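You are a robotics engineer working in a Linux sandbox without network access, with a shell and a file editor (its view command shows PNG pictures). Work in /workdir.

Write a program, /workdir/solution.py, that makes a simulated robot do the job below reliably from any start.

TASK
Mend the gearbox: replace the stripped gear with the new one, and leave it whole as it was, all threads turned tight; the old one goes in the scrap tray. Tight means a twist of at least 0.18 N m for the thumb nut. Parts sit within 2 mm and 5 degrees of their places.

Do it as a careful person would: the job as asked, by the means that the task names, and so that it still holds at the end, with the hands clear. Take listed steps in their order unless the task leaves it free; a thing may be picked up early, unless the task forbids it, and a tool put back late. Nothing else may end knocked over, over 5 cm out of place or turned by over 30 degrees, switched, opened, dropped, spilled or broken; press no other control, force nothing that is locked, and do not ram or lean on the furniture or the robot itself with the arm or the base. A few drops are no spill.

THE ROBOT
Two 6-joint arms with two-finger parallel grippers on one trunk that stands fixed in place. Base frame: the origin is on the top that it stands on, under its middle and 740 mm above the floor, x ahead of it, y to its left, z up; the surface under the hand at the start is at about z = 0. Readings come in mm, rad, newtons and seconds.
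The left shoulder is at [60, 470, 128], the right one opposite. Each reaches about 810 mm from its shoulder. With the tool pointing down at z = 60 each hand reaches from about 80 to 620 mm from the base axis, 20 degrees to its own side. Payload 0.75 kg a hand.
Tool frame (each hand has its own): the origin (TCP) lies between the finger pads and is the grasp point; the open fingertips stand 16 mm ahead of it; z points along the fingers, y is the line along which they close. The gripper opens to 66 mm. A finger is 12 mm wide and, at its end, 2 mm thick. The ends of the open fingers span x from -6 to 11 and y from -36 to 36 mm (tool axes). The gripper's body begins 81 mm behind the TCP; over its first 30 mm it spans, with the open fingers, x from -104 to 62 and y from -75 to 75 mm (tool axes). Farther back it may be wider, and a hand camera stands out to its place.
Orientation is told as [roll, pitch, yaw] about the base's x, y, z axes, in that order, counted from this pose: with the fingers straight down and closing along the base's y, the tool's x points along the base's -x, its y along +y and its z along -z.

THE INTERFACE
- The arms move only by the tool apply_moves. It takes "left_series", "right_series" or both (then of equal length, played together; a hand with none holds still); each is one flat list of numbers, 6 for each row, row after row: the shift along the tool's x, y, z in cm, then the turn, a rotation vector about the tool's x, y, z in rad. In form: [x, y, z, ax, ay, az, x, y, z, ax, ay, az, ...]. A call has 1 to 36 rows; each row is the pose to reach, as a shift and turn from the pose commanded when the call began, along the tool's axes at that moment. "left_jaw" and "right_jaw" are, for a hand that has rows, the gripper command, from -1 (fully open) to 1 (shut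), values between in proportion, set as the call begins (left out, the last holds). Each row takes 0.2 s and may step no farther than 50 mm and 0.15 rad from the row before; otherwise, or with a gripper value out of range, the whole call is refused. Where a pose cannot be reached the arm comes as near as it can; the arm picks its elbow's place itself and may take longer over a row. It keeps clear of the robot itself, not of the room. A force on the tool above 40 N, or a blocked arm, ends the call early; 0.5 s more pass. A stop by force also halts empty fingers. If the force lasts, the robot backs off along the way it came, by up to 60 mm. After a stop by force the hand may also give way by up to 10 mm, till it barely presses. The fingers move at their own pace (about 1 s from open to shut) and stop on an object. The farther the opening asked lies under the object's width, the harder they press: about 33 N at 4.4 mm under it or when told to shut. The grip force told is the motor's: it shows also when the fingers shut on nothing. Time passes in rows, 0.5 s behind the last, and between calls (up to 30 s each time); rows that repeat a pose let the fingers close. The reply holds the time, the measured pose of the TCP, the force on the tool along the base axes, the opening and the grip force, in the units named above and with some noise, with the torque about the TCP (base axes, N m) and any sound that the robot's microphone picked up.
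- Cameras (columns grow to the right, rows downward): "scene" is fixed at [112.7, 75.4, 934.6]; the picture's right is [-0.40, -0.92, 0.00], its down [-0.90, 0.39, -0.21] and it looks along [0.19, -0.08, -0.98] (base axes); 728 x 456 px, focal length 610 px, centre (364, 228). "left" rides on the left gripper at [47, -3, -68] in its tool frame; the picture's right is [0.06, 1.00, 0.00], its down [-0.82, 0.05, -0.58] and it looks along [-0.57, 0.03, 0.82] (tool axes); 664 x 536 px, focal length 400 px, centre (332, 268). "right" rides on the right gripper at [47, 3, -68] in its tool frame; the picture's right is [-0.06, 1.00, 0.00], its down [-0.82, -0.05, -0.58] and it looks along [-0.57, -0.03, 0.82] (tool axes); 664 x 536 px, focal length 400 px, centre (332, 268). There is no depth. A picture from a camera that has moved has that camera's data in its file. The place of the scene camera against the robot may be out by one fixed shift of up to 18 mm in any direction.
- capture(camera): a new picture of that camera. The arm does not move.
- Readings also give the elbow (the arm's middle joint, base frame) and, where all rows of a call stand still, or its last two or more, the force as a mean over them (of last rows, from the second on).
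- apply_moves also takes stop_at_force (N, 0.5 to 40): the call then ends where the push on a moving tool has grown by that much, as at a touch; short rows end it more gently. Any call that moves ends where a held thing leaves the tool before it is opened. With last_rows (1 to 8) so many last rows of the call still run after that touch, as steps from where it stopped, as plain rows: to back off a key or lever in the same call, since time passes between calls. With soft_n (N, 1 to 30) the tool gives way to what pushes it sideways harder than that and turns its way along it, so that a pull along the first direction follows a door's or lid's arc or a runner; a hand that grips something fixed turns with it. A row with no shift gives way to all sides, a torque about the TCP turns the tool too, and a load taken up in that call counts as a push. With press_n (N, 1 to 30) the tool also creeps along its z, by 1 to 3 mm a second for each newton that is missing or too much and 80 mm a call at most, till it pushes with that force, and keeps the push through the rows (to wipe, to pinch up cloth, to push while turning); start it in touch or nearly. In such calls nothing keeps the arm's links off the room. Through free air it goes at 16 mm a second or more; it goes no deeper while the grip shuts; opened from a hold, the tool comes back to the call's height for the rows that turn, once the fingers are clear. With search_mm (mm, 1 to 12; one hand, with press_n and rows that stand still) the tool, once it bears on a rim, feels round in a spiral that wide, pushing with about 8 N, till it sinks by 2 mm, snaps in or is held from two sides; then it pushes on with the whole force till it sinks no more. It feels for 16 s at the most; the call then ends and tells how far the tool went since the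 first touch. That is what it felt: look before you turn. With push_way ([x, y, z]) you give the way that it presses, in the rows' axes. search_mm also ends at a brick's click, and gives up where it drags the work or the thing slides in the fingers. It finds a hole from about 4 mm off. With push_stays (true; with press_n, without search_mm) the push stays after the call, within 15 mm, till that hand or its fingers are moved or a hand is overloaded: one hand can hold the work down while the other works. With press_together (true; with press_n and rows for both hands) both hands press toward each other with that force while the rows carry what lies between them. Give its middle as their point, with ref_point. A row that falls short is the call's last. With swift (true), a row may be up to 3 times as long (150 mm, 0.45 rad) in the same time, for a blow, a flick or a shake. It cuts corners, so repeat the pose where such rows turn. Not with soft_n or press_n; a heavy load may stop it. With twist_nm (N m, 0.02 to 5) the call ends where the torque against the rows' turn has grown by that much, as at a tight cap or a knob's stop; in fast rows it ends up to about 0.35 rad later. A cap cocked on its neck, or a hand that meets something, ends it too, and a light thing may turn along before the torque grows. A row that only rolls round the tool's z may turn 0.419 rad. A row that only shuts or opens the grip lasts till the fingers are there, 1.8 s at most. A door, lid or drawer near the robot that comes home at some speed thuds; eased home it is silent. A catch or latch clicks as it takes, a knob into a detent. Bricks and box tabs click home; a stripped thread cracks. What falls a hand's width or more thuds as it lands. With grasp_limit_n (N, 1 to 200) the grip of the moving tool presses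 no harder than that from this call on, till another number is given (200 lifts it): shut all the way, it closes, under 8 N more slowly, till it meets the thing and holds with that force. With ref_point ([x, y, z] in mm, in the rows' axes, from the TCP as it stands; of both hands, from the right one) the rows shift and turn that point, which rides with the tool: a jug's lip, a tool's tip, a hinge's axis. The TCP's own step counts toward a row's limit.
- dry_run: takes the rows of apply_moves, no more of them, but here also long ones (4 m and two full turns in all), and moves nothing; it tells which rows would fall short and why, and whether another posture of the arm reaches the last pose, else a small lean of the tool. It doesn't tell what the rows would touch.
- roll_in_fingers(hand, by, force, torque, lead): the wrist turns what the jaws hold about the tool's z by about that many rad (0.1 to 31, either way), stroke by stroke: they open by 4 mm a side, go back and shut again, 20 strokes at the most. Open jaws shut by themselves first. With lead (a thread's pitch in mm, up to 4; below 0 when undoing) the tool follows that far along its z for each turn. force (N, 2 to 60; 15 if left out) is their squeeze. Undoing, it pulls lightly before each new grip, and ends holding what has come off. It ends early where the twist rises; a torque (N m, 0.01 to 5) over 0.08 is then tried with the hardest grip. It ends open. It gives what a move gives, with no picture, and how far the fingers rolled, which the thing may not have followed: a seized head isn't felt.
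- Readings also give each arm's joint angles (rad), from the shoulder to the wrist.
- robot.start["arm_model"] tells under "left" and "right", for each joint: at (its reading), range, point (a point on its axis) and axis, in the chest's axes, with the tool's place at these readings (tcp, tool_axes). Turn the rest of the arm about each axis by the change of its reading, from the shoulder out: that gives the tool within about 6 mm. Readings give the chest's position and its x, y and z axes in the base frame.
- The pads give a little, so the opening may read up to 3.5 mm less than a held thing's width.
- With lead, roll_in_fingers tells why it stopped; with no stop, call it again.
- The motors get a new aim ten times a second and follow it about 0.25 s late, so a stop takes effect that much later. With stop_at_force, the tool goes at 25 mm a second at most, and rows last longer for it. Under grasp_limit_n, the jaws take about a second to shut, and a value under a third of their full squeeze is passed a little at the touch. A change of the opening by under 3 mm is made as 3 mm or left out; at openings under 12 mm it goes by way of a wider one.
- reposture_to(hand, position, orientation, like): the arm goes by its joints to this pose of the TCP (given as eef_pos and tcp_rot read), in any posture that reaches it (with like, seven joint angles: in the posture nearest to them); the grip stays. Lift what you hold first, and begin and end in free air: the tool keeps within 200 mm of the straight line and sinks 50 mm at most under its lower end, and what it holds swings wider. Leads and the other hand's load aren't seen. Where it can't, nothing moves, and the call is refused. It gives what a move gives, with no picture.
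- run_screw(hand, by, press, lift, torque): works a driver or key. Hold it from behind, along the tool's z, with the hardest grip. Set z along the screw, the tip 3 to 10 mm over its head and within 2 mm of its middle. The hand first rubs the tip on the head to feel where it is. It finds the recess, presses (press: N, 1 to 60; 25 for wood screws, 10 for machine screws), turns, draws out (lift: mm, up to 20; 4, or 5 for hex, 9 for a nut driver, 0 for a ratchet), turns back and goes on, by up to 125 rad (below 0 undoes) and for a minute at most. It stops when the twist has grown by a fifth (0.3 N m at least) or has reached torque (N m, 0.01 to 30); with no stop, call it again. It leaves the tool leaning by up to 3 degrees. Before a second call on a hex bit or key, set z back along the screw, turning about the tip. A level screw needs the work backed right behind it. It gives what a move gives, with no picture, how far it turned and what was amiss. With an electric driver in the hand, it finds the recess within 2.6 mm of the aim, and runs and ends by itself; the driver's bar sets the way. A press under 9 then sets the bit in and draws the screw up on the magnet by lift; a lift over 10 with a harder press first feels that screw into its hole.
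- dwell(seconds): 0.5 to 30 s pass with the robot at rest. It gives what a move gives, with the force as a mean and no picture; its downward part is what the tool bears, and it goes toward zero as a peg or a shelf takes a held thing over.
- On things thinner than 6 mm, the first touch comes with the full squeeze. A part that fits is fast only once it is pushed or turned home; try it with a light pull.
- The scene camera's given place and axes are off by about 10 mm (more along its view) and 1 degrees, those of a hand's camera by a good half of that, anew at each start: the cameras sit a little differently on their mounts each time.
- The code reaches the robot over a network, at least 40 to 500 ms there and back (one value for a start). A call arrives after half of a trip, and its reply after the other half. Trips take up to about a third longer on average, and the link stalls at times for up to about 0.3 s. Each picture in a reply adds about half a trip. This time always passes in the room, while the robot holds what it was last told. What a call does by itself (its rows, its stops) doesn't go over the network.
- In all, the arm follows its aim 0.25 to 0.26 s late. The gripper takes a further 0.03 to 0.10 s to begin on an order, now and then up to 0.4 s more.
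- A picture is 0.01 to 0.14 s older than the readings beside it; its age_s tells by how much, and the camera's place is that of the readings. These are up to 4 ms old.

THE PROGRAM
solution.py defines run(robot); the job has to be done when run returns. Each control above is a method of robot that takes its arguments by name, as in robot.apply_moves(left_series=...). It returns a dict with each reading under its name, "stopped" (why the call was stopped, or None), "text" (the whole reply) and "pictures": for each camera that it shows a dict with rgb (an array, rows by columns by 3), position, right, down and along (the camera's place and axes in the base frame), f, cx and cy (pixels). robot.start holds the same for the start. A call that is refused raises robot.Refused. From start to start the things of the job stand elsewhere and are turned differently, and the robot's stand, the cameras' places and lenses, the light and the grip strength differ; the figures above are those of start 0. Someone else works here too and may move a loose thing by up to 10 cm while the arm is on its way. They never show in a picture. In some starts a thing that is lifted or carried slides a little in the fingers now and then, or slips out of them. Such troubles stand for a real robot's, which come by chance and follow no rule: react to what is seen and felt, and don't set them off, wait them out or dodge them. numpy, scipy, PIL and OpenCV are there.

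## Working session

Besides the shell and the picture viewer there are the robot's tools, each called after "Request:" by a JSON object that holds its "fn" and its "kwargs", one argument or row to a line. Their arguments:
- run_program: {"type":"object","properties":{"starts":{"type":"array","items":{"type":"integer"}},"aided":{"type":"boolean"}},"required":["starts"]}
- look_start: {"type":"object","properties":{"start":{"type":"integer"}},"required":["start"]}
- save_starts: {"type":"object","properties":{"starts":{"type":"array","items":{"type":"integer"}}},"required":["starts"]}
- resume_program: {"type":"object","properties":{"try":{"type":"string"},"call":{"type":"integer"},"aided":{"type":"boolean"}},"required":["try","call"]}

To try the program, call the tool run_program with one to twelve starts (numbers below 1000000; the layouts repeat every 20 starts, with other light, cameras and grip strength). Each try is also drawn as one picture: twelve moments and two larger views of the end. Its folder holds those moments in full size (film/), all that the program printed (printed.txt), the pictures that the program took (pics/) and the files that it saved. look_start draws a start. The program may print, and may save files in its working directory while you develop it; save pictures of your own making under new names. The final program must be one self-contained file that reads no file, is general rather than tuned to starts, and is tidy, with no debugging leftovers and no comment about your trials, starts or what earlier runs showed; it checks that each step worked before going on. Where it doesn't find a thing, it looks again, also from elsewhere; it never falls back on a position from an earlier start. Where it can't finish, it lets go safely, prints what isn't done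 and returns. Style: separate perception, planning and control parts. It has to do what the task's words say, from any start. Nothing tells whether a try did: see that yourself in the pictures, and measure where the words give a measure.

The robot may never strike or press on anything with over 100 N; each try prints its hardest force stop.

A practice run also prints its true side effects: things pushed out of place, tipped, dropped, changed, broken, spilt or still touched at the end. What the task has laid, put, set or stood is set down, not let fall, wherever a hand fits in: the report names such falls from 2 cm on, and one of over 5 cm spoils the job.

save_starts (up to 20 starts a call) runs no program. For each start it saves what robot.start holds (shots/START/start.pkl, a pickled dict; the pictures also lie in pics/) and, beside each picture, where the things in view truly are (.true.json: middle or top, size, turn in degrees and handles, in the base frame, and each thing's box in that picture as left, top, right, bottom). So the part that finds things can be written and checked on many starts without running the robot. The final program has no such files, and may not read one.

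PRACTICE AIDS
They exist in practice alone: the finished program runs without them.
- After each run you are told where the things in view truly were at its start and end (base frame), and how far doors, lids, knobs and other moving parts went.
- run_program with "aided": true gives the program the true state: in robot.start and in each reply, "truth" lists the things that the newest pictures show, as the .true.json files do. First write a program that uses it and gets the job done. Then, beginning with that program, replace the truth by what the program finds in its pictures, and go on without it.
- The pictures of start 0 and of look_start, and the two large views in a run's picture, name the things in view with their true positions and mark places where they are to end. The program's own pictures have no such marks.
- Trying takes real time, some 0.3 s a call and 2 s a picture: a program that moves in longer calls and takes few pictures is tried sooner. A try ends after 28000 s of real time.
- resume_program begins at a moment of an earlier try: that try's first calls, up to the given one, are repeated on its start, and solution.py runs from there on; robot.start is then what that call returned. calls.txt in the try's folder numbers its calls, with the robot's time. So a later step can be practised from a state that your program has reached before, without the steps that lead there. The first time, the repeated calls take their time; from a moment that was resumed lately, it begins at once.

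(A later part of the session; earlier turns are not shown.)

```bash
cd /workdir; ls; wc -l src/*.py; ls runs | tail -30
```

```text
dev
pics
runs
shots
solution.py
src
start0
  189 src/10_head.py
  141 src/20_shapes.py
  114 src/25_things.py
  285 src/30_fit.py
  184 src/40_bench.py
  213 src/50_control.py
  202 src/60_plan.py
  419 src/70_job.py
 1747 total
026_start115
026_start119
027_start100
027_start101
027_start102
027_start103
027_start104
027_start105
027_start106
027_start107
027_start108
027_start109
028_start100
028_start104
028_start109
029_start101
029_start106
029_start108
029_start111
029_start115
029_start118
029_start119
030_start102
030_start103
030_start105
030_start107
030_start110
030_start111
030_start112
030_start116
```

```bash
cd /workdir; cat src/70_job.py
```

```text
# =====================================================================
# The job
# =====================================================================

class Hands:
    """What the hands can do with one part: look for it, pick it up, lay it down, fit it on."""
    SURVEY = {"right": ((320, -20, 10), (330, -200, 10)), "left": ((320, 60, 10), (300, 270, 10))}
    PECKS = ((0, 0), (0, 0), (0, 0), (1, 0), (-1, 0), (0, 1), (0, -1), (1.3, 1.3), (-1.3, -1.3), (1.3, -1.3), (-1.3, 1.3))

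    def __init__(self, robot):
        self.bench = Bench(robot.start)
        self.planner = Planner(self.bench)
        self.arms = {side: Arm(robot, side, self.bench.calibration) for side in SIDES}
        self.seat_known = {side: self.bench.see_fingers(Picture(robot.start["pictures"][side], side), arm.opening)
                           for side, arm in self.arms.items()}
        self.arm = self.arms["left"]

    @property
    def held(self):
        return next((part for part in self.bench.parts if part.grip is not None), None)

    def use(self, side):
        """Make this arm the working one, after the other has gone out of its way."""
        if self.arm.side != side:
            self.rest()
            self.arm = self.arms[side]
        return self.arm

    def rest(self):
        self.travel(self.planner.rest_pose(self.arm.side))

    def rise(self, pace=20):
        """Go straight up until the hand and its load are clear of the gearbox."""
        tool, part = self.arm.tool, self.held
        height = CLEAR_HEIGHT + hang(tool, part, part and part.grip)
        if tool[2, 3] < height - 6:
            self.arm.move(at_height(tool, height), pace, free=False)
        if not self.arm.in_step:
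            self.arm.regain_step()

    def travel(self, target, **options):
        """Go to a pose by a way that is clear of everything on the bench."""
        part = self.held
        height = CLEAR_HEIGHT + hang(target, part, part and part.grip)
        self.rise()
        self.arm.move(at_height(target, max(height, target[2, 3])), 45, rest=2, **options)
        if target[2, 3] < height:
            self.arm.move(target, 25, rest=2)

    def look_from(self, tool):
        self.travel(tool, opening=None if self.held else Arm.FULL_OPENING)
        picture = self.arm.look()
        if not self.seat_known[picture.side] and not self.held:
            self.seat_known[picture.side] = self.bench.see_fingers(picture.uncovered(), self.arm.opening)
        return self.bench.aim_picture(picture)

    def look_at(self, side, point, distance, twist=0.0):
        self.use(side)
        return self.look_from(self.planner.viewpoint(side, np.asarray(point, float), distance, twist))

    def survey(self):
        """Find the gearbox, calibrate both arms on it, and map the bench."""
        bench, pictures, found = self.bench, [], False
        for side, points in self.SURVEY.items():
            for point in points:
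                pictures.append(self.look_at(side, point, 380))
                found |= bench.see_gearbox(pictures[-1]) if found else bench.see_gearbox(pictures[-1], 260, np.pi)
            if not found:
                self.find_gearbox()
                found = True
            end, good = STUDS[SIDES.index(side)], 0
            for share, distance, twist in ((0, 260, 0), (0.5, 200, 1.1), (0.5, 200, -1.1), (0.8, 180, -2.3 * np.sign(end)),
                                           (0, 220, 0.5), (0, 220, -0.5), (0.5, 240, 1.7), (0.5, 240, -1.7)):
                if good < 4:
                    pictures.append(self.look_at(side, carry(bench.gearbox, (share * end, 0, 70)), distance, twist))
                    good += bench.see_gearbox(pictures[-1])
            if good < 3:
                raise Setback(f"the {side} camera does not make out the gearbox")
        bench.map_ground(pictures)
        for part in (bench.new, bench.tray):
            bench.find_lying(pictures, part, 450)
        self.planner.reserve_room()

    def search_points(self, middle):
        """Points to look at: where a thing was, round about there, and then the whole bench."""
        middle = np.r_[middle[:2], BOARD_TOP]
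        near = [(middle, 300, 0.0), (middle, 300, 1.5), (middle, 300, -1.5)]
        near += [(middle + 110 * way, 330, 0.0) for way in (Y, -X, -Y, X)]
        return near + [(np.array([x, y, BOARD_TOP]), 380, 0.0) for y in (350, 180, 30, -30, -180, -350) for x in (220, 380)]

    def find_gearbox(self):
        for point, distance, twist in self.search_points(self.bench.gearbox[:3, 3]):
            side = self.arm.side if self.held else self.planner.nearest_side(point)
            if self.bench.see_gearbox(self.look_at(side, point, distance, twist), 300, np.pi):
                return
        raise Setback("the gearbox is not to be seen")

    def find(self, part):
        """Look for a lost part until it is seen."""
        for point, distance, twist in self.search_points(part.place[:3, 3]):
            picture = self.look_at(self.planner.nearest_side(point), point, distance, twist)
            if part.seat is not None and self.bench.over_gearbox(pose(point), 60) and self.bench.see_gearbox(picture):
                if self.bench.see_seated(picture, part):
                    part.seated, part.place, part.lost = True, None, False
                    return
            if self.bench.find_lying([picture], part, np.linalg.norm(point[:2] - part.place[:2, 3]) + 200):
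                return
        raise Setback(f"the {part.name} is not to be seen")

    def sight_gearbox(self, needed=True):
        """Measure the gearbox, and what is held, from where the hand is."""
        picture, part = self.arm.look(), self.held
        if part and not self.bench.see_held(picture, part) and needed:
            raise Setback(f"the {part.name} cannot be made out in the fingers")
        before = self.bench.gearbox
        if not self.bench.see_gearbox(picture) and needed:
            self.find_gearbox()
            raise Setback("the gearbox was not where it had been")
        if np.abs(change_between(before, self.bench.gearbox) * (1, 1, 1, 100, 100, 100)).max() > 10:
            raise Setback("the gearbox has been moved")
        return picture

    def sight_part(self, part, sigma):
        """Measure a part that is to be picked up; search the picture if it is not where it was."""
        if part.seated:
            self.sight_gearbox()
            return
        picture, before = self.arm.look(), part.place
        if not self.bench.see_lying(picture, part, sigma) and not self.bench.find_lying([picture], part, 140):
            part.lost = True
            raise Setback(f"the {part.name} is not where it was")
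        if np.linalg.norm(part.place[:3, 3] - before[:3, 3]) > 5 * sigma:
            raise Setback(f"the {part.name} has been moved")

    def close_in(self, part, grip, tool):
        """Bring the open fingers round a part, looking on the way down."""
        def grasp_pose(height):
            where = self.bench.pose_of(part)
            return shifted(holding(part, where, grip, tool), height * (where[:3, 2] if height < 50 else Z))

        self.bench.calibration.gearbox_moved(1.0)
        self.travel(grasp_pose(60 if part.seated else 100), opening=part.kind.width + 20)
        self.sight_part(part, 4)
        self.arm.move(grasp_pose(28), 20, rest=2)
        self.sight_part(part, 2.5)
        self.arm.move(grasp_pose(0), 8)
        self.arm.settle(grasp_pose(0))
        if self.arm.miss(grasp_pose(0)) > 3:
            raise Setback(f"the fingers did not get round the {part.name}")

    def pick_up(self, part, side, grip):
        arm = self.use(side)
        self.close_in(part, grip, self.planner.tool_at_part(side, part, grip)[1])
        if part.seated and part.kind is NUT:
            where = self.unscrew(part)
        else:
            arm.grasp(part.kind.width)
            where = self.bench.pose_of(part)
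        part.grip = inverse(arm.tool) @ where
        part.grip[1, 3] = 0
        was_seated, part.seated, part.place = part.seated, False, None
        self.rise(5 if was_seated else 15)
        self.bench.calibration.gearbox_moved(1.5 * was_seated)
        if not self.bench.see_held(arm.look(), part):
            raise Setback(f"the {part.name} cannot be made out in the fingers")

    def let_go(self, part):
        """Open the fingers and note where the part then is."""
        part.place, part.grip = self.arm.tool @ part.grip, None
        self.arm.release(part.kind.width + 16)

    def lower_onto(self, part, where, tool):
        """Lower the held part from just above until it rests at where, let it go and draw back."""
        arm = self.arm
        target = holding(part, where, part.grip, tool)
        for depth in (3, 6, 9):
            arm.move(shifted(target, -depth * Z), 4, free=False)
            height = arm.tool[2, 3] - target[2, 3]
            if height > 1.8 - depth:
                break
        if height > 4.5:
            raise Setback(f"something is in the way under the {part.name}")
        self.let_go(part)
        part.place = levelled(part.place)
        arm.move(shifted(arm.tool, 45 * Z), 15, rest=2)
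        if not self.bench.see_lying(arm.look(), part, 2.5):
            part.lost = True
            raise Setback(f"the {part.name} is not where it was laid")

    def lay_aside(self, part, next_side=None):
        spot, tool = self.planner.choose_spot(self.arm.side, part, part.grip, self.arm.tool @ part.grip, next_side)
        self.travel(shifted(tool, 25 * Z))
        self.bench.see_held(self.arm.look(), part)
        try:
            self.lower_onto(part, spot, tool)
        except Setback:
            self.bench.block(spot)
            raise

    def lay_in_tray(self, part):
        bench, side, tray = self.bench, self.arm.side, self.bench.tray
        sideways = 0.42 if side == "left" else -0.42
        picture = self.look_from(self.planner.viewpoint(side, tray.place[:3, 3], 270, ray=(-0.25, sideways, 0.87)))
        bench.find_lying([picture], tray, 140)
        tool = self.planner.tool_at_tray(side, part, part.grip)[1]
        self.travel(shifted(tool, 45 * Z))
        picture = self.arm.look()
        bench.see_held(picture, part)
        if not bench.see_lying(picture, tray, 3):
            tray.lost = True
            raise Setback("the scrap tray is not where it was")
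        floor = flat_pose(*tray.place[:2, 3], tray.place[2, 3] + TRAY_FLOOR)
        self.arm.move(shifted(holding(part, floor, part.grip, tool), 12 * Z), 12)
        self.lower_onto(part, floor, tool)

    def fit_on(self, part):
        """Thread the held part onto its pin or studs and lower it as far as it goes by itself."""
        bench, arm = self.bench, self.arm
        entry = STUD_TOP if part.kind in (BAR, NUT) else PIN_TOP
        bottom = part.seat[2, 3] + THREAD_LENGTH * (part.kind is NUT)
        cost, tool = self.planner.tool_at_seat(arm.side, part, part.grip)
        if not cost < self.planner.TOO_HARD:
            raise Setback(f"the {part.name} sits too askew in the fingers")

        def over(height, offset=(0, 0)):
            return holding(part, bench.gearbox @ shifted(at_height(part.seat, height), (*offset, 0)), part.grip, tool)

        def highest():
            ends = np.outer((-1, 1), X) * (STUDS[1] if part.kind is BAR else 0)
            return carry(arm.tool @ part.grip, ends)[:, 2].max()

        bench.calibration.gearbox_moved(1.0)
        self.travel(over(CLEAR_HEIGHT))
        self.sight_gearbox()
        for offset in self.PECKS:
            arm.move(over(entry + 4, offset), 8)
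            arm.settle(over(entry + 4, offset), 1.0)
            self.sight_gearbox()
            arm.settle(over(entry + 4, offset), 0.5)
            arm.move(over(entry - 8, offset), 2, free=False)
            bench.calibration.gearbox_moved(0.5)
            self.sight_gearbox(needed=False)
            if highest() < entry - 4:
                break
            arm.move(shifted(arm.tool, 6 * Z), 4, free=False)
        else:
            raise Setback(f"the {part.name} does not go on")
        arm.move(over(bottom - 2.5), 4, free=False)
        self.let_go(part)
        part.seated = True
        bench.calibration.gearbox_moved(1.0)
        if part.kind is not NUT:
            self.check_seat(part)
        part.place = None

    def check_seat(self, part):
        """Draw back from a part that has been fitted, and see that it sits."""
        self.arm.move(shifted(self.arm.tool, 40 * Z), 15, rest=2)
        if not self.bench.see_seated(self.sight_gearbox(needed=False), part):
            part.seated, part.lost = False, True
            raise Setback(f"the {part.name} does not sit in its place")

    # Threads. The wrist turns the nut in strokes, and between them the open fingers go back and are centred anew.

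    STROKE, TIGHT = 2.9, 0.21

    def regrip(self, nut, angle):
        """Take the nut on its stud with the wrist at this angle; tell how high it stands over its seat."""
        bench, arm, grip = self.bench, self.arm, grip_for(NUT, 0)
        if abs(angle - arm.roll_angle) > 0.1:
            arm.roll(angle - arm.roll_angle)
        arm.wait(1)
        bench.calibration.gearbox_moved(1.0)
        picture = self.sight_gearbox(needed=False)
        seat = bench.pose_of(nut)
        where = bench.fit_part(picture, nut, shifted(seat, THREAD_LENGTH / 2 * Z), (1.5, 1.5, 3, 0.01, 0.01, 0.01))
        if where is None:
            nut.seated, nut.place, nut.lost = False, seat, True
            raise Setback(f"the {nut.name} cannot be made out on its stud")
        arm.settle(holding(nut, levelled(where), grip, arm.tool))
        arm.grasp(NUT.width)
        return where[2, 3] - seat[2, 3]

    def unscrew(self, nut):
        """Turn the nut until it is well off its thread, and tell its pose; the fingers end shut on it."""
        spare = 0
        for _ in range(16):
            spare += self.regrip(nut, self.STROKE) > THREAD_LENGTH - 1.3
            self.arm.roll(-2 * self.STROKE)
            if spare == 2:
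                return shifted(self.bench.pose_of(nut), THREAD_LENGTH * Z)
            self.arm.release(NUT.width + 11)
        raise Setback(f"the {nut.name} does not come loose")

    def screw_down(self, nut):
        """Turn a nut that stands on its stud down to its seat, slowly toward the end, and tighten it."""
        arm, heights = self.arm, []
        for _ in range(16):
            heights.append(self.regrip(nut, -self.STROKE))
            if len(heights) > 3 and heights[-1] > max(heights[-4] - 1.0, 1.0):
                break
            near = heights[-1] < 2 * THREAD_PITCH
            stopped = not arm.roll(2 * self.STROKE, 1.5 * THREAD_PITCH, 0.17 if near else 0.4, twist_nm=0.12)
            arm.release(NUT.width + 11)
            if near and (stopped or heights[-1] < 0) and self.tighten(nut) > self.TIGHT:
                return
        raise Setback(f"the {nut.name} does not turn tight")

    def tighten(self, nut):
        """Turn the seated nut on in small steps; tell the twist that it took, less the wrist's own friction."""
        arm = self.arm

        def twist_after_step():
            arm.roll(0.05)
            return arm.twist

        arm.roll(-self.STROKE - arm.roll_angle)
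        friction = np.mean([twist_after_step() for _ in range(7)][1:])
        height = self.regrip(nut, arm.roll_angle)
        twists, best = [0.0] * 3, 0.0
        while best < self.TIGHT + 0.06 and len(twists) < 33:
            twists.append(twist_after_step() - friction)
            best = max(best, np.mean(twists[-3:]))
        arm.release(NUT.width + 16)
        return best if height < 1.5 * THREAD_PITCH else 0.0


class Job(Hands):
    """The steps in their order. Each is tried again from whatever state a setback has left."""

    def recover(self):
        """Get the working hand into free air, and note what has become of its load."""
        arm, part = self.arm, self.held
        if part and not arm.holds(part.kind.width):
            part.place, part.grip, part.lost = arm.tool @ part.grip, None, True
        if not self.held:
            arm.load = None
            arm.wait(3, opening=max(arm.opening + 12, 36))
        self.rise(8)
        self.bench.calibration.gearbox_moved(3.0)

    def persist(self, step, *arguments, tries=7):
        for attempt in range(tries):
            try:
                if attempt:
                    self.recover()
                return step(*arguments)
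            except Setback as setback:
                print(f"Setback: {setback}.")
                last = setback
        raise last

    def fetch(self, part, tool_at_goal=None):
        """Get a part into the hand that can take it to its goal, by way of a spot that both reach if need be."""
        if part.grip is not None:
            self.lay_aside(part)
        for _ in range(3):
            if part.lost:
                self.find(part)
            side, grip, next_side = self.planner.choose_grasp(part, tool_at_goal)
            self.pick_up(part, side, grip)
            if not next_side:
                return
            self.lay_aside(part, next_side)
        raise Setback(f"the {part.name} cannot be passed on")

    def take_out(self, part):
        if part.lost:
            self.find(part)
        if part.grip is None and (part.seated or part.place[2, 3] > 2 * BOARD_TOP):
            self.fetch(part)
        if part.grip is not None:
            self.lay_aside(part)

    def scrap(self, part):
        if self.bench.tray.lost:
            if part.grip is not None:
                self.lay_aside(part)
            self.find(self.bench.tray)
        self.fetch(part, self.planner.tool_at_tray)
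        self.lay_in_tray(part)

    def put_in(self, part):
        if part.lost:
            self.find(part)
        if not part.seated:
            self.fetch(part, self.planner.tool_at_seat)
            self.fit_on(part)
        elif part.kind is NUT:
            side, grip, _ = self.planner.choose_grasp(part)
            self.use(side)
            self.close_in(part, grip, self.planner.tool_at_part(side, part, grip)[1])
        if part.kind is NUT:
            self.screw_down(part)

    def steps(self):
        bench = self.bench
        yield "look the bench over", self.survey, ()
        for part in (*bench.nuts, bench.bar, bench.red, bench.blue):
            yield f"take the {part.name} off", self.take_out, (part,)
        yield "put the stripped gear in the scrap tray", self.scrap, (bench.old,)
        for part in (bench.new, bench.blue, bench.red, bench.bar, *bench.nuts):
            yield f"fit the {part.name}", self.put_in, (part,)

    def run(self):
        steps = list(self.steps())
        for done, (_, step, arguments) in enumerate(steps):
            try:
                self.persist(step, *arguments)
            except Setback:
                print("Not done: " + "; ".join(name for name, _, _ in steps[done:]) + ".")
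                break
        self.rest()


def run(robot):
    Job(robot).run()
```

```bash
cd /workdir; cat src/10_head.py src/20_shapes.py src/25_things.py
```

```text
"""Mend the gearbox: swap the stripped gear for the new one and close the box again.

Lengths are in mm and angles in rad. A pose is a 4x4 matrix; a small change of
pose is a 6-vector (shift, then rotation vector).

  Geometry     poses and the arm's kinematics
  Perception   shapes of the things, edge fitting, self-calibration, search by colour
  Control      moves that allow for sag and friction, the gripper, threads
  Planning     which hand, which grasp, where to lay a part
  Job          the steps in their order, each one checked
"""
from copy import copy
from dataclasses import dataclass
from functools import cached_property
from itertools import product

import cv2
import numpy as np
from scipy.spatial.transform import Rotation


# =====================================================================
# Geometry
# =====================================================================

SIDES = ("left", "right")
X, Y, Z = np.eye(3)
TOOL_DOWN = np.diag([-1.0, 1.0, -1.0])


def unit(v):
    return v / np.linalg.norm(v, axis=-1, keepdims=True)


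def wrapped(angle):
    return (angle + np.pi) % (2 * np.pi) - np.pi


def turn(vector):
    """Rotation matrix of a rotation vector."""
    return cv2.Rodrigues(np.asarray(vector, float))[0]


def turn_vector(matrix):
    return Rotation.from_matrix(matrix).as_rotvec()


def turn_onto(a, b):
    """The least rotation that takes direction a to direction b."""
    axis = np.cross(a, b)
    size = np.linalg.norm(axis)
    if size < 1e-9:
        return np.eye(3) if np.dot(a, b) > 0 else turn(np.pi * X)
    return turn(axis / size * np.arctan2(size, np.dot(a, b)))


def pose(place=(0, 0, 0), axes=np.eye(3)):
    matrix = np.eye(4)
    matrix[:3, :3], matrix[:3, 3] = axes, place
    return matrix


def flat_pose(x, y, z=0.0, yaw=0.0):
    return pose((x, y, z), turn(yaw * Z))


def inverse(matrix):
    return pose(-matrix[:3, :3].T @ matrix[:3, 3], matrix[:3, :3].T)


def carry(matrix, points):
    """Points taken through a pose."""
    return np.asarray(points, float) @ matrix[:3, :3].T + matrix[:3, 3]


def shifted(matrix, shift):
    return pose(matrix[:3, 3] + shift, matrix[:3, :3])


def at_height(matrix, z):
    return shifted(matrix, (z - matrix[2, 3]) * Z)


def change(step):
    """The pose that stands for a small change."""
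    return pose(step[:3], turn(step[3:]))


def change_between(old, new):
    """The small change, along old's own axes, that leads from old to new."""
    relative = inverse(old) @ new
    return np.r_[relative[:3, 3], turn_vector(relative[:3, :3])]


def adjoint(matrix):
    """Takes a small change from a pose's own axes to those that it is given in."""
    axes = matrix[:3, :3]
    return np.block([[axes, np.cross(matrix[:3, 3], axes.T).T], [np.zeros((3, 3)), axes]])


def pose_numbers(tool):
    """A tool's pose as the robot tells it: place, then roll, pitch and yaw."""
    return np.r_[tool[:3, 3], Rotation.from_matrix(tool[:3, :3] @ TOOL_DOWN.T).as_euler("xyz")]


def numbered_pose(values):
    return pose(values[:3], Rotation.from_euler("xyz", values[3:]).as_matrix() @ TOOL_DOWN)


def read_pose(reply, side):
    return numbered_pose(np.r_[reply[side + "_eef_pos"], reply[side + "_tcp_rot"]])


def spread(*sigmas):
    return np.diag(np.square(np.asarray(sigmas, float)))


def yaw_of(matrix):
    return np.arctan2(matrix[1, 0], matrix[0, 0])


def turned_like(matrix, other):
    """A pose turned about its own z until it faces as the other does."""
    return matrix @ flat_pose(0, 0, 0, yaw_of(inverse(matrix) @ other))


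def tilt_of(matrix):
    return np.arccos(np.clip(matrix[2, 2], -1, 1))


def levelled(matrix):
    return flat_pose(*matrix[:3, 3], yaw_of(matrix))


class Chain:
    """Kinematics of one arm as its motors tell it."""

    def __init__(self, model, chest):
        self.used = [j for j, axis in enumerate(model["axis"]) if any(axis)]
        self.axes = unit(np.array(model["axis"], float)[self.used])
        self.points = np.array(model["point"], float)[self.used] + chest
        self.at = np.array(model["at"], float)[self.used]
        self.limits = np.array(model["range"], float)[self.used]
        tool_axes = Rotation.from_matrix(np.array(model["tool_axes"]).T).as_matrix()
        self.tool = pose(np.array(model["tcp"]) + chest, tool_axes)
        self.shoulder = self.points[1]
        self.roll_way = np.sign(self.axes[5] @ self.tool[:3, 2])
        self.wrist_length = np.linalg.norm(self.tool[:3, 3] - self.points[4])

    def forward(self, joints):
        """The tool's pose, and how it moves (shift, turn; base axes) with each joint."""
        link, axes, points = np.eye(4), [], []
        for axis, point, angle in zip(self.axes, self.points, joints - self.at):
            axes.append(link[:3, :3] @ axis)
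            points.append(link[:3, :3] @ point + link[:3, 3])
            rotation = turn(axis * angle)
            link = link @ pose(point - rotation @ point, rotation)
        tool = link @ self.tool
        return tool, np.c_[np.cross(axes, tool[:3, 3] - np.array(points)), axes].T

    def stretch(self, tool):
        """Distance from the shoulder to the wrist."""
        return np.linalg.norm(tool[:3, 3] - self.wrist_length * tool[:3, 2] - self.shoulder)

    def solve(self, target, seed):
        """Joint angles near seed that give the target pose, or come closest."""
        joints = np.array(seed, float)
        for _ in range(40):
            tool, rates = self.forward(joints)
            miss = np.r_[target[:3, 3] - tool[:3, 3], 200 * turn_vector(target[:3, :3] @ tool[:3, :3].T)]
            if np.abs(miss).max() < 0.01:
                break
            rates[3:] *= 200
            step = np.linalg.solve(rates.T @ rates + 4 * np.eye(6), rates.T @ miss)
            joints += step * min(1.0, 0.3 / np.abs(step).max())
        return joints

    def posture(self, target):
        """Joint angles for a target pose, elbow up and the wrist's roll within half a turn."""
        seed = self.at.copy()
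        wrist = target[:3, 3] - self.wrist_length * target[:3, 2]
        now, wanted = (self.points[4] - self.shoulder)[:2], (wrist - self.shoulder)[:2]
        seed[0] += self.axes[0, 2] * wrapped(np.arctan2(wanted[1], wanted[0]) - np.arctan2(now[1], now[0]))
        tool, rates = self.forward(seed)
        seed[5] += np.sign(rates[5, 5]) * wrapped(yaw_of(target) - yaw_of(tool))
        joints = self.solve(target, seed)
        joints[5] = wrapped(joints[5])
        return joints


# =====================================================================
# Perception: shapes
# =====================================================================
# A shape gives points on its edges with their directions, as seen from an eye,
# and tells which points it hides. All is in the frame of the thing it belongs to.

NO_EDGES = np.zeros((0, 3)), np.zeros((0, 3))


def joined(edges):
    edges = [NO_EDGES] + list(edges)
    return np.vstack([e[0] for e in edges]), np.vstack([e[1] for e in edges])


def segment(a, b, gap):
    a, b = np.asarray(a, float), np.asarray(b, float)
    count = max(1, int(np.linalg.norm(b - a) / gap))
    share = (np.arange(count)[:, None] + 0.5) / count
    return a + share * (b - a), np.tile(unit(b - a), (count, 1))


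def circle(middle, radius, gap):
    angles = np.linspace(0, 2 * np.pi, max(12, int(2 * np.pi * radius / gap)), endpoint=False)
    outward = np.c_[np.cos(angles), np.sin(angles), np.zeros_like(angles)]
    return np.asarray(middle) + radius * outward, np.cross(Z, outward)


def teeth(middle, count, root, tip, root_width, tip_width):
    """The outline of a toothed wheel that has a tooth along x."""
    pitch, found = 2 * np.pi / count, []
    corners = [(root, -root_width / 2, 0), (tip, -tip_width / 2, 0), (tip, tip_width / 2, 0), (root, root_width / 2, 0)]
    corners.append(turn(pitch * Z) @ corners[0])
    points, ways = joined(segment(a, b, 1.5) for a, b in zip(corners, corners[1:]))
    for k in range(count):
        rotation = turn(k * pitch * Z).T
        found.append((points @ rotation + middle, ways @ rotation))
    return joined(found)


def slab_span(eye, rays, low, high):
    """Where rays from the eye enter and leave the space between two bounds."""
    rays = np.where(np.abs(rays) < 1e-9, 1e-9, rays)
    a, b = (low - eye) / rays, (high - eye) / rays
    return np.minimum(a, b), np.maximum(a, b)


class Lines:
    """Edges that look the same from everywhere and hide nothing."""

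    def __init__(self, *edges):
        self.fixed = joined(edges)

    def edges(self, eye):
        return self.fixed

    def hides(self, eye, points):
        return np.zeros(len(points), bool)


class Block:
    """A box, with rounded edges if radius is given. With shown false it only hides."""

    def __init__(self, low, high, radius=0.0, shown=True):
        self.low, self.high = np.array(low, float), np.array(high, float)
        self.radius, self.shown = radius, shown

    def edges(self, eye):
        if not self.shown:
            return NO_EDGES
        bounds = {-1: self.low + self.radius, 1: self.high - self.radius}
        found = []
        for along, b, c in ((0, 1, 2), (1, 2, 0), (2, 0, 1)):
            for side_b, side_c in ((-1, -1), (-1, 1), (1, -1), (1, 1)):
                start = bounds[-1].copy()
                start[b], start[c] = bounds[side_b][b], bounds[side_c][c]
                end = start.copy()
                end[along] = bounds[1][along]
                view = eye - start
                faces_seen = int(view[b] * side_b > self.radius) + int(view[c] * side_c > self.radius)
                if faces_seen == 1 or (faces_seen == 2 and not self.radius):
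                    outward = np.zeros(3)
                    outward[b], outward[c] = side_b * abs(view[c]), side_c * abs(view[b])
                    bulge = self.radius * unit(outward)
                    found.append(segment(start + bulge, end + bulge, 3.0))
        return joined(found)

    def hides(self, eye, points):
        inset = 0.6 + 0.5 * self.radius
        enter, leave = slab_span(eye, points - eye, self.low + inset, self.high - inset)
        enter, leave = enter.max(1), leave.min(1)
        return (enter < leave) & (enter < 1) & (leave > 0)


class Rod:
    """An upright cylinder. shown names its edges that can be seen: top, foot, sides."""

    def __init__(self, x, y, radius, bottom, top, shown=("top", "sides")):
        self.middle, self.radius = np.array([x, y, 0.0]), radius
        self.bottom, self.top, self.shown = bottom, top, shown

    def edges(self, eye):
        found = []
        if "top" in self.shown:
            found.append(circle(self.middle + self.top * Z, self.radius, 1.5))
        if "foot" in self.shown:
            found.append(circle(self.middle + self.bottom * Z, self.radius, 1.5))
        away = (eye - self.middle)[:2]
        if "sides" in self.shown and np.linalg.norm(away) > 1.5 * self.radius:
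            half = np.arccos(self.radius / np.linalg.norm(away))
            for angle in np.arctan2(away[1], away[0]) + np.array([-half, half]):
                foot = self.middle + self.radius * np.array([np.cos(angle), np.sin(angle), 0])
                found.append(segment(foot + self.bottom * Z, foot + self.top * Z, 1.5))
        return joined(found)

    def hides(self, eye, points):
        rays, away = points - eye, (eye - self.middle)[:2]
        a, b = (rays[:, :2] ** 2).sum(1) + 1e-9, rays[:, :2] @ away
        square = b * b - a * (away @ away - (self.radius - 0.3) ** 2)
        root = np.sqrt(np.maximum(square, 0))
        enter, leave = slab_span(eye[2], rays[:, 2], self.bottom + 0.3, self.top - 0.3)
        enter, leave = np.maximum(enter, (-b - root) / a), np.minimum(leave, (root - b) / a)
        return (square > 0) & (enter < leave) & (enter < 1) & (leave > 0)


class Placed:
    """Shapes set at a pose. With shown false they only hide."""

    def __init__(self, shapes, where, shown=True):
        self.shapes, self.where, self.back, self.shown = shapes, where, inverse(where), shown

    def edges(self, eye):
        if not self.shown:
            return NO_EDGES
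        points, ways = joined(shape.edges(carry(self.back, eye)) for shape in self.shapes)
        return carry(self.where, points), ways @ self.where[:3, :3].T

    def hides(self, eye, points):
        eye, points = carry(self.back, eye), carry(self.back, points)
        return np.any([shape.hides(eye, points) for shape in self.shapes], axis=0)



# =====================================================================
# Perception: the things of the job
# =====================================================================
# The gearbox's frame lies on the table under the middle of its bar, x along the bar
# toward the winch drum. A loose part's frame is at the middle of its underside.

BOARD_TOP, HOUSING_TOP, POST_TOP, PIN_TOP, STUD_TOP = 10.0, 46.0, 85.0, 95.6, 105.0
PINS, BOSS_TOPS, STUDS = (-39.0, 0.0, 39.0), (46.4, 54.4, 62.4), (-94.0, 94.0)
THREAD_PITCH, THREAD_LENGTH = 1.0, 6.0
TRAY_FLOOR, TRAY_RIM = 4.0, 26.0
FINGERTIP = 16.0


def dots(xs, ys):
    return np.array(list(product(xs, ys)), float)


def rings(*radii):
    return np.vstack([circle((0, 0, 0), radius, radius / 3)[0][:, :2] for radius in radii])


def square(half, count):
    points = dots(*[np.linspace(-half, half, count + 1)] * 2)
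    return points[np.abs(points).max(1) == half]


def lifted(points, z):
    return np.c_[points, np.full(len(points), z)]


@dataclass(eq=False)
class Kind:
    """What things of one sort have in common."""
    shapes: list                # the outline as seen from afar
    face: tuple                 # a height, and points there that have the thing's colour
    around: np.ndarray          # points beside it that do not
    size: tuple = (0, 0, 0)     # half length, half width, height
    detail: list = None         # the outline as seen from close by
    teeth: int = 0              # of a round thing
    tip_height: float = 0.0     # of the fingertips over its underside, in a grasp
    width: float = 0.0          # the opening that the gripper reads on it
    share: float = 0.6          # how much of its outline must lie on edges for a fit to count
    lean: float = 0.03          # how far it may well lean where it lies


def gear_kind(width, share):
    body = [Rod(0, 0, 31.7, 0, 6, shown=()), Rod(0, 0, 10.8, 6, 20, shown=()), Lines(circle((0, 0, 20), 3.15, 0.8))]
    return Kind(body + [Lines(circle((0, 0, 6), 30.3, 1.5))], (6, rings(19, 25)), rings(40), (31.5, 31.5, 20),
                body + [Lines(teeth((0, 0, 6), 40, 28.15, 31.4, 2.9, 1.25))], 40, 8.0, width, share, 0.12)


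PINION_GEAR, HUB_GEAR, WORN_GEAR = gear_kind(15.9, 0.65), gear_kind(17.8, 0.65), gear_kind(15.9, 0.45)
NUT = Kind([Rod(0, 0, 12.25, 4, 14, shown=("top", "foot", "sides")), Lines(circle((0, 0, 14), 3.2, 1.0))],
           (14, rings(6, 9)), rings(20), (12.5, 12.5, 14),
           [Rod(0, 0, 12.0, 4, 14, shown=()), Lines(circle((0, 0, 14), 3.2, 0.7)),
            Lines(*(teeth((0, 0, z), 24, 11.8, 12.5, 2.2, 0.8) for z in (4, 14)))], 24, 3.5, 23.7, 0.7, 0.004)
BAR = Kind([Block((-108, -15, 0), (108, 15, 8)), Lines(*(circle((x, 0, 8), 3.35, 1.5) for x in PINS + STUDS))],
           (8, dots(range(-102, 103, 17), (-9, 9))),
           np.vstack([dots(range(-90, 91, 30), (-25, 25)), dots((-118, 118), (-8, -3, 3, 8))]), (108, 15, 8),
           tip_height=1.5, width=29.6, share=0.8)
TRAY = Kind([Block((-50, -50, 0), (50, 50, TRAY_RIM), radius=1.0)], (TRAY_RIM, square(41, 4)), square(64, 6),
            (50, 50, TRAY_RIM), share=0.75)

HOUSING = [
    Block((-113.2, -52.1, BOARD_TOP), (113.2, 52.1, HOUSING_TOP), radius=4.8),
    Block((-55, 25, BOARD_TOP), (-23, 86, 56), shown=False),
    Block((110, -18, BOARD_TOP), (134, 18, 44), shown=False),
    *(Rod(x, 0, 8.3, HOUSING_TOP, POST_TOP, shown=("sides",)) for x in STUDS),
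    *(Rod(x, 0, 3.3, POST_TOP, STUD_TOP - 1, shown=()) for x in STUDS),
    *(Rod(x, 0, 5.75, HOUSING_TOP, top) for x, top in zip(PINS, BOSS_TOPS)),
    *(Rod(x, 0, 3.3, HOUSING_TOP, PIN_TOP - 2, shown=()) for x in PINS),
    Lines(*(circle((x, 0, STUD_TOP), 2.1, 1.0) for x in STUDS), *(circle((x, 0, PIN_TOP), 1.6, 1.0) for x in PINS)),
]
HOUSING_COLOURS = [
    ("grey", HOUSING_TOP, dots((-105, -90, -75, 75, 90, 105), (-44, -32, 32, 44))),
    ("not grey", HOUSING_TOP, np.vstack([dots((-100, -75, 0, 25, 50, 75, 100), (-68, 68)), dots((-130, 130), (-45, -35, 35, 45))])),
]

# Straight stretches of a finger's outline in the tool frame, y counted from its inner face.
FINGER_EDGES = np.array([[[13.63, 14.43, -12.65], [8.84, 3.79, 11.55]],
                         [[6.40, 0.05, 16.00], [0.00, 0.00, 16.00]],
                         [[-4.34, 0.68, 9.35], [-19.80, 4.96, -32.60]]])
FINGER_COVER = np.array([[8.5, -0.3, 17], [-2, -0.3, 17], [-25, 6.0, -45], [-5, 90, -45], [21, 90, -28], [17, 22, -28]])


def on_both_fingers(points, opening):
    return [(points + (0, opening / 2, 0)) * (1, side, 1) for side in (-1, 1)]


def finger_shapes(opening):
    return [Lines(*(segment(a, b, 1.2) for finger in on_both_fingers(FINGER_EDGES, opening) for a, b in finger))]


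@dataclass(eq=False)
class Part:
    """A thing of the job. It is seated in the gearbox, lies at a place, or is held with a grip."""
    name: str
    kind: Kind
    colour: str
    seat: np.ndarray = None     # where it belongs, in the gearbox's frame
    seated: bool = False
    place: np.ndarray = None    # where it was last seen lying, in the base frame
    grip: np.ndarray = None     # how it is held, in the tool frame
    lost: bool = False          # place only tells where to begin the search

    @property
    def face(self):
        return (self.colour, *self.kind.face)

    def colours(self, ground):
        """Its pattern of colours when it lies on this ground."""
        return [self.face, (ground, self.kind.face[0], self.kind.around)]
```

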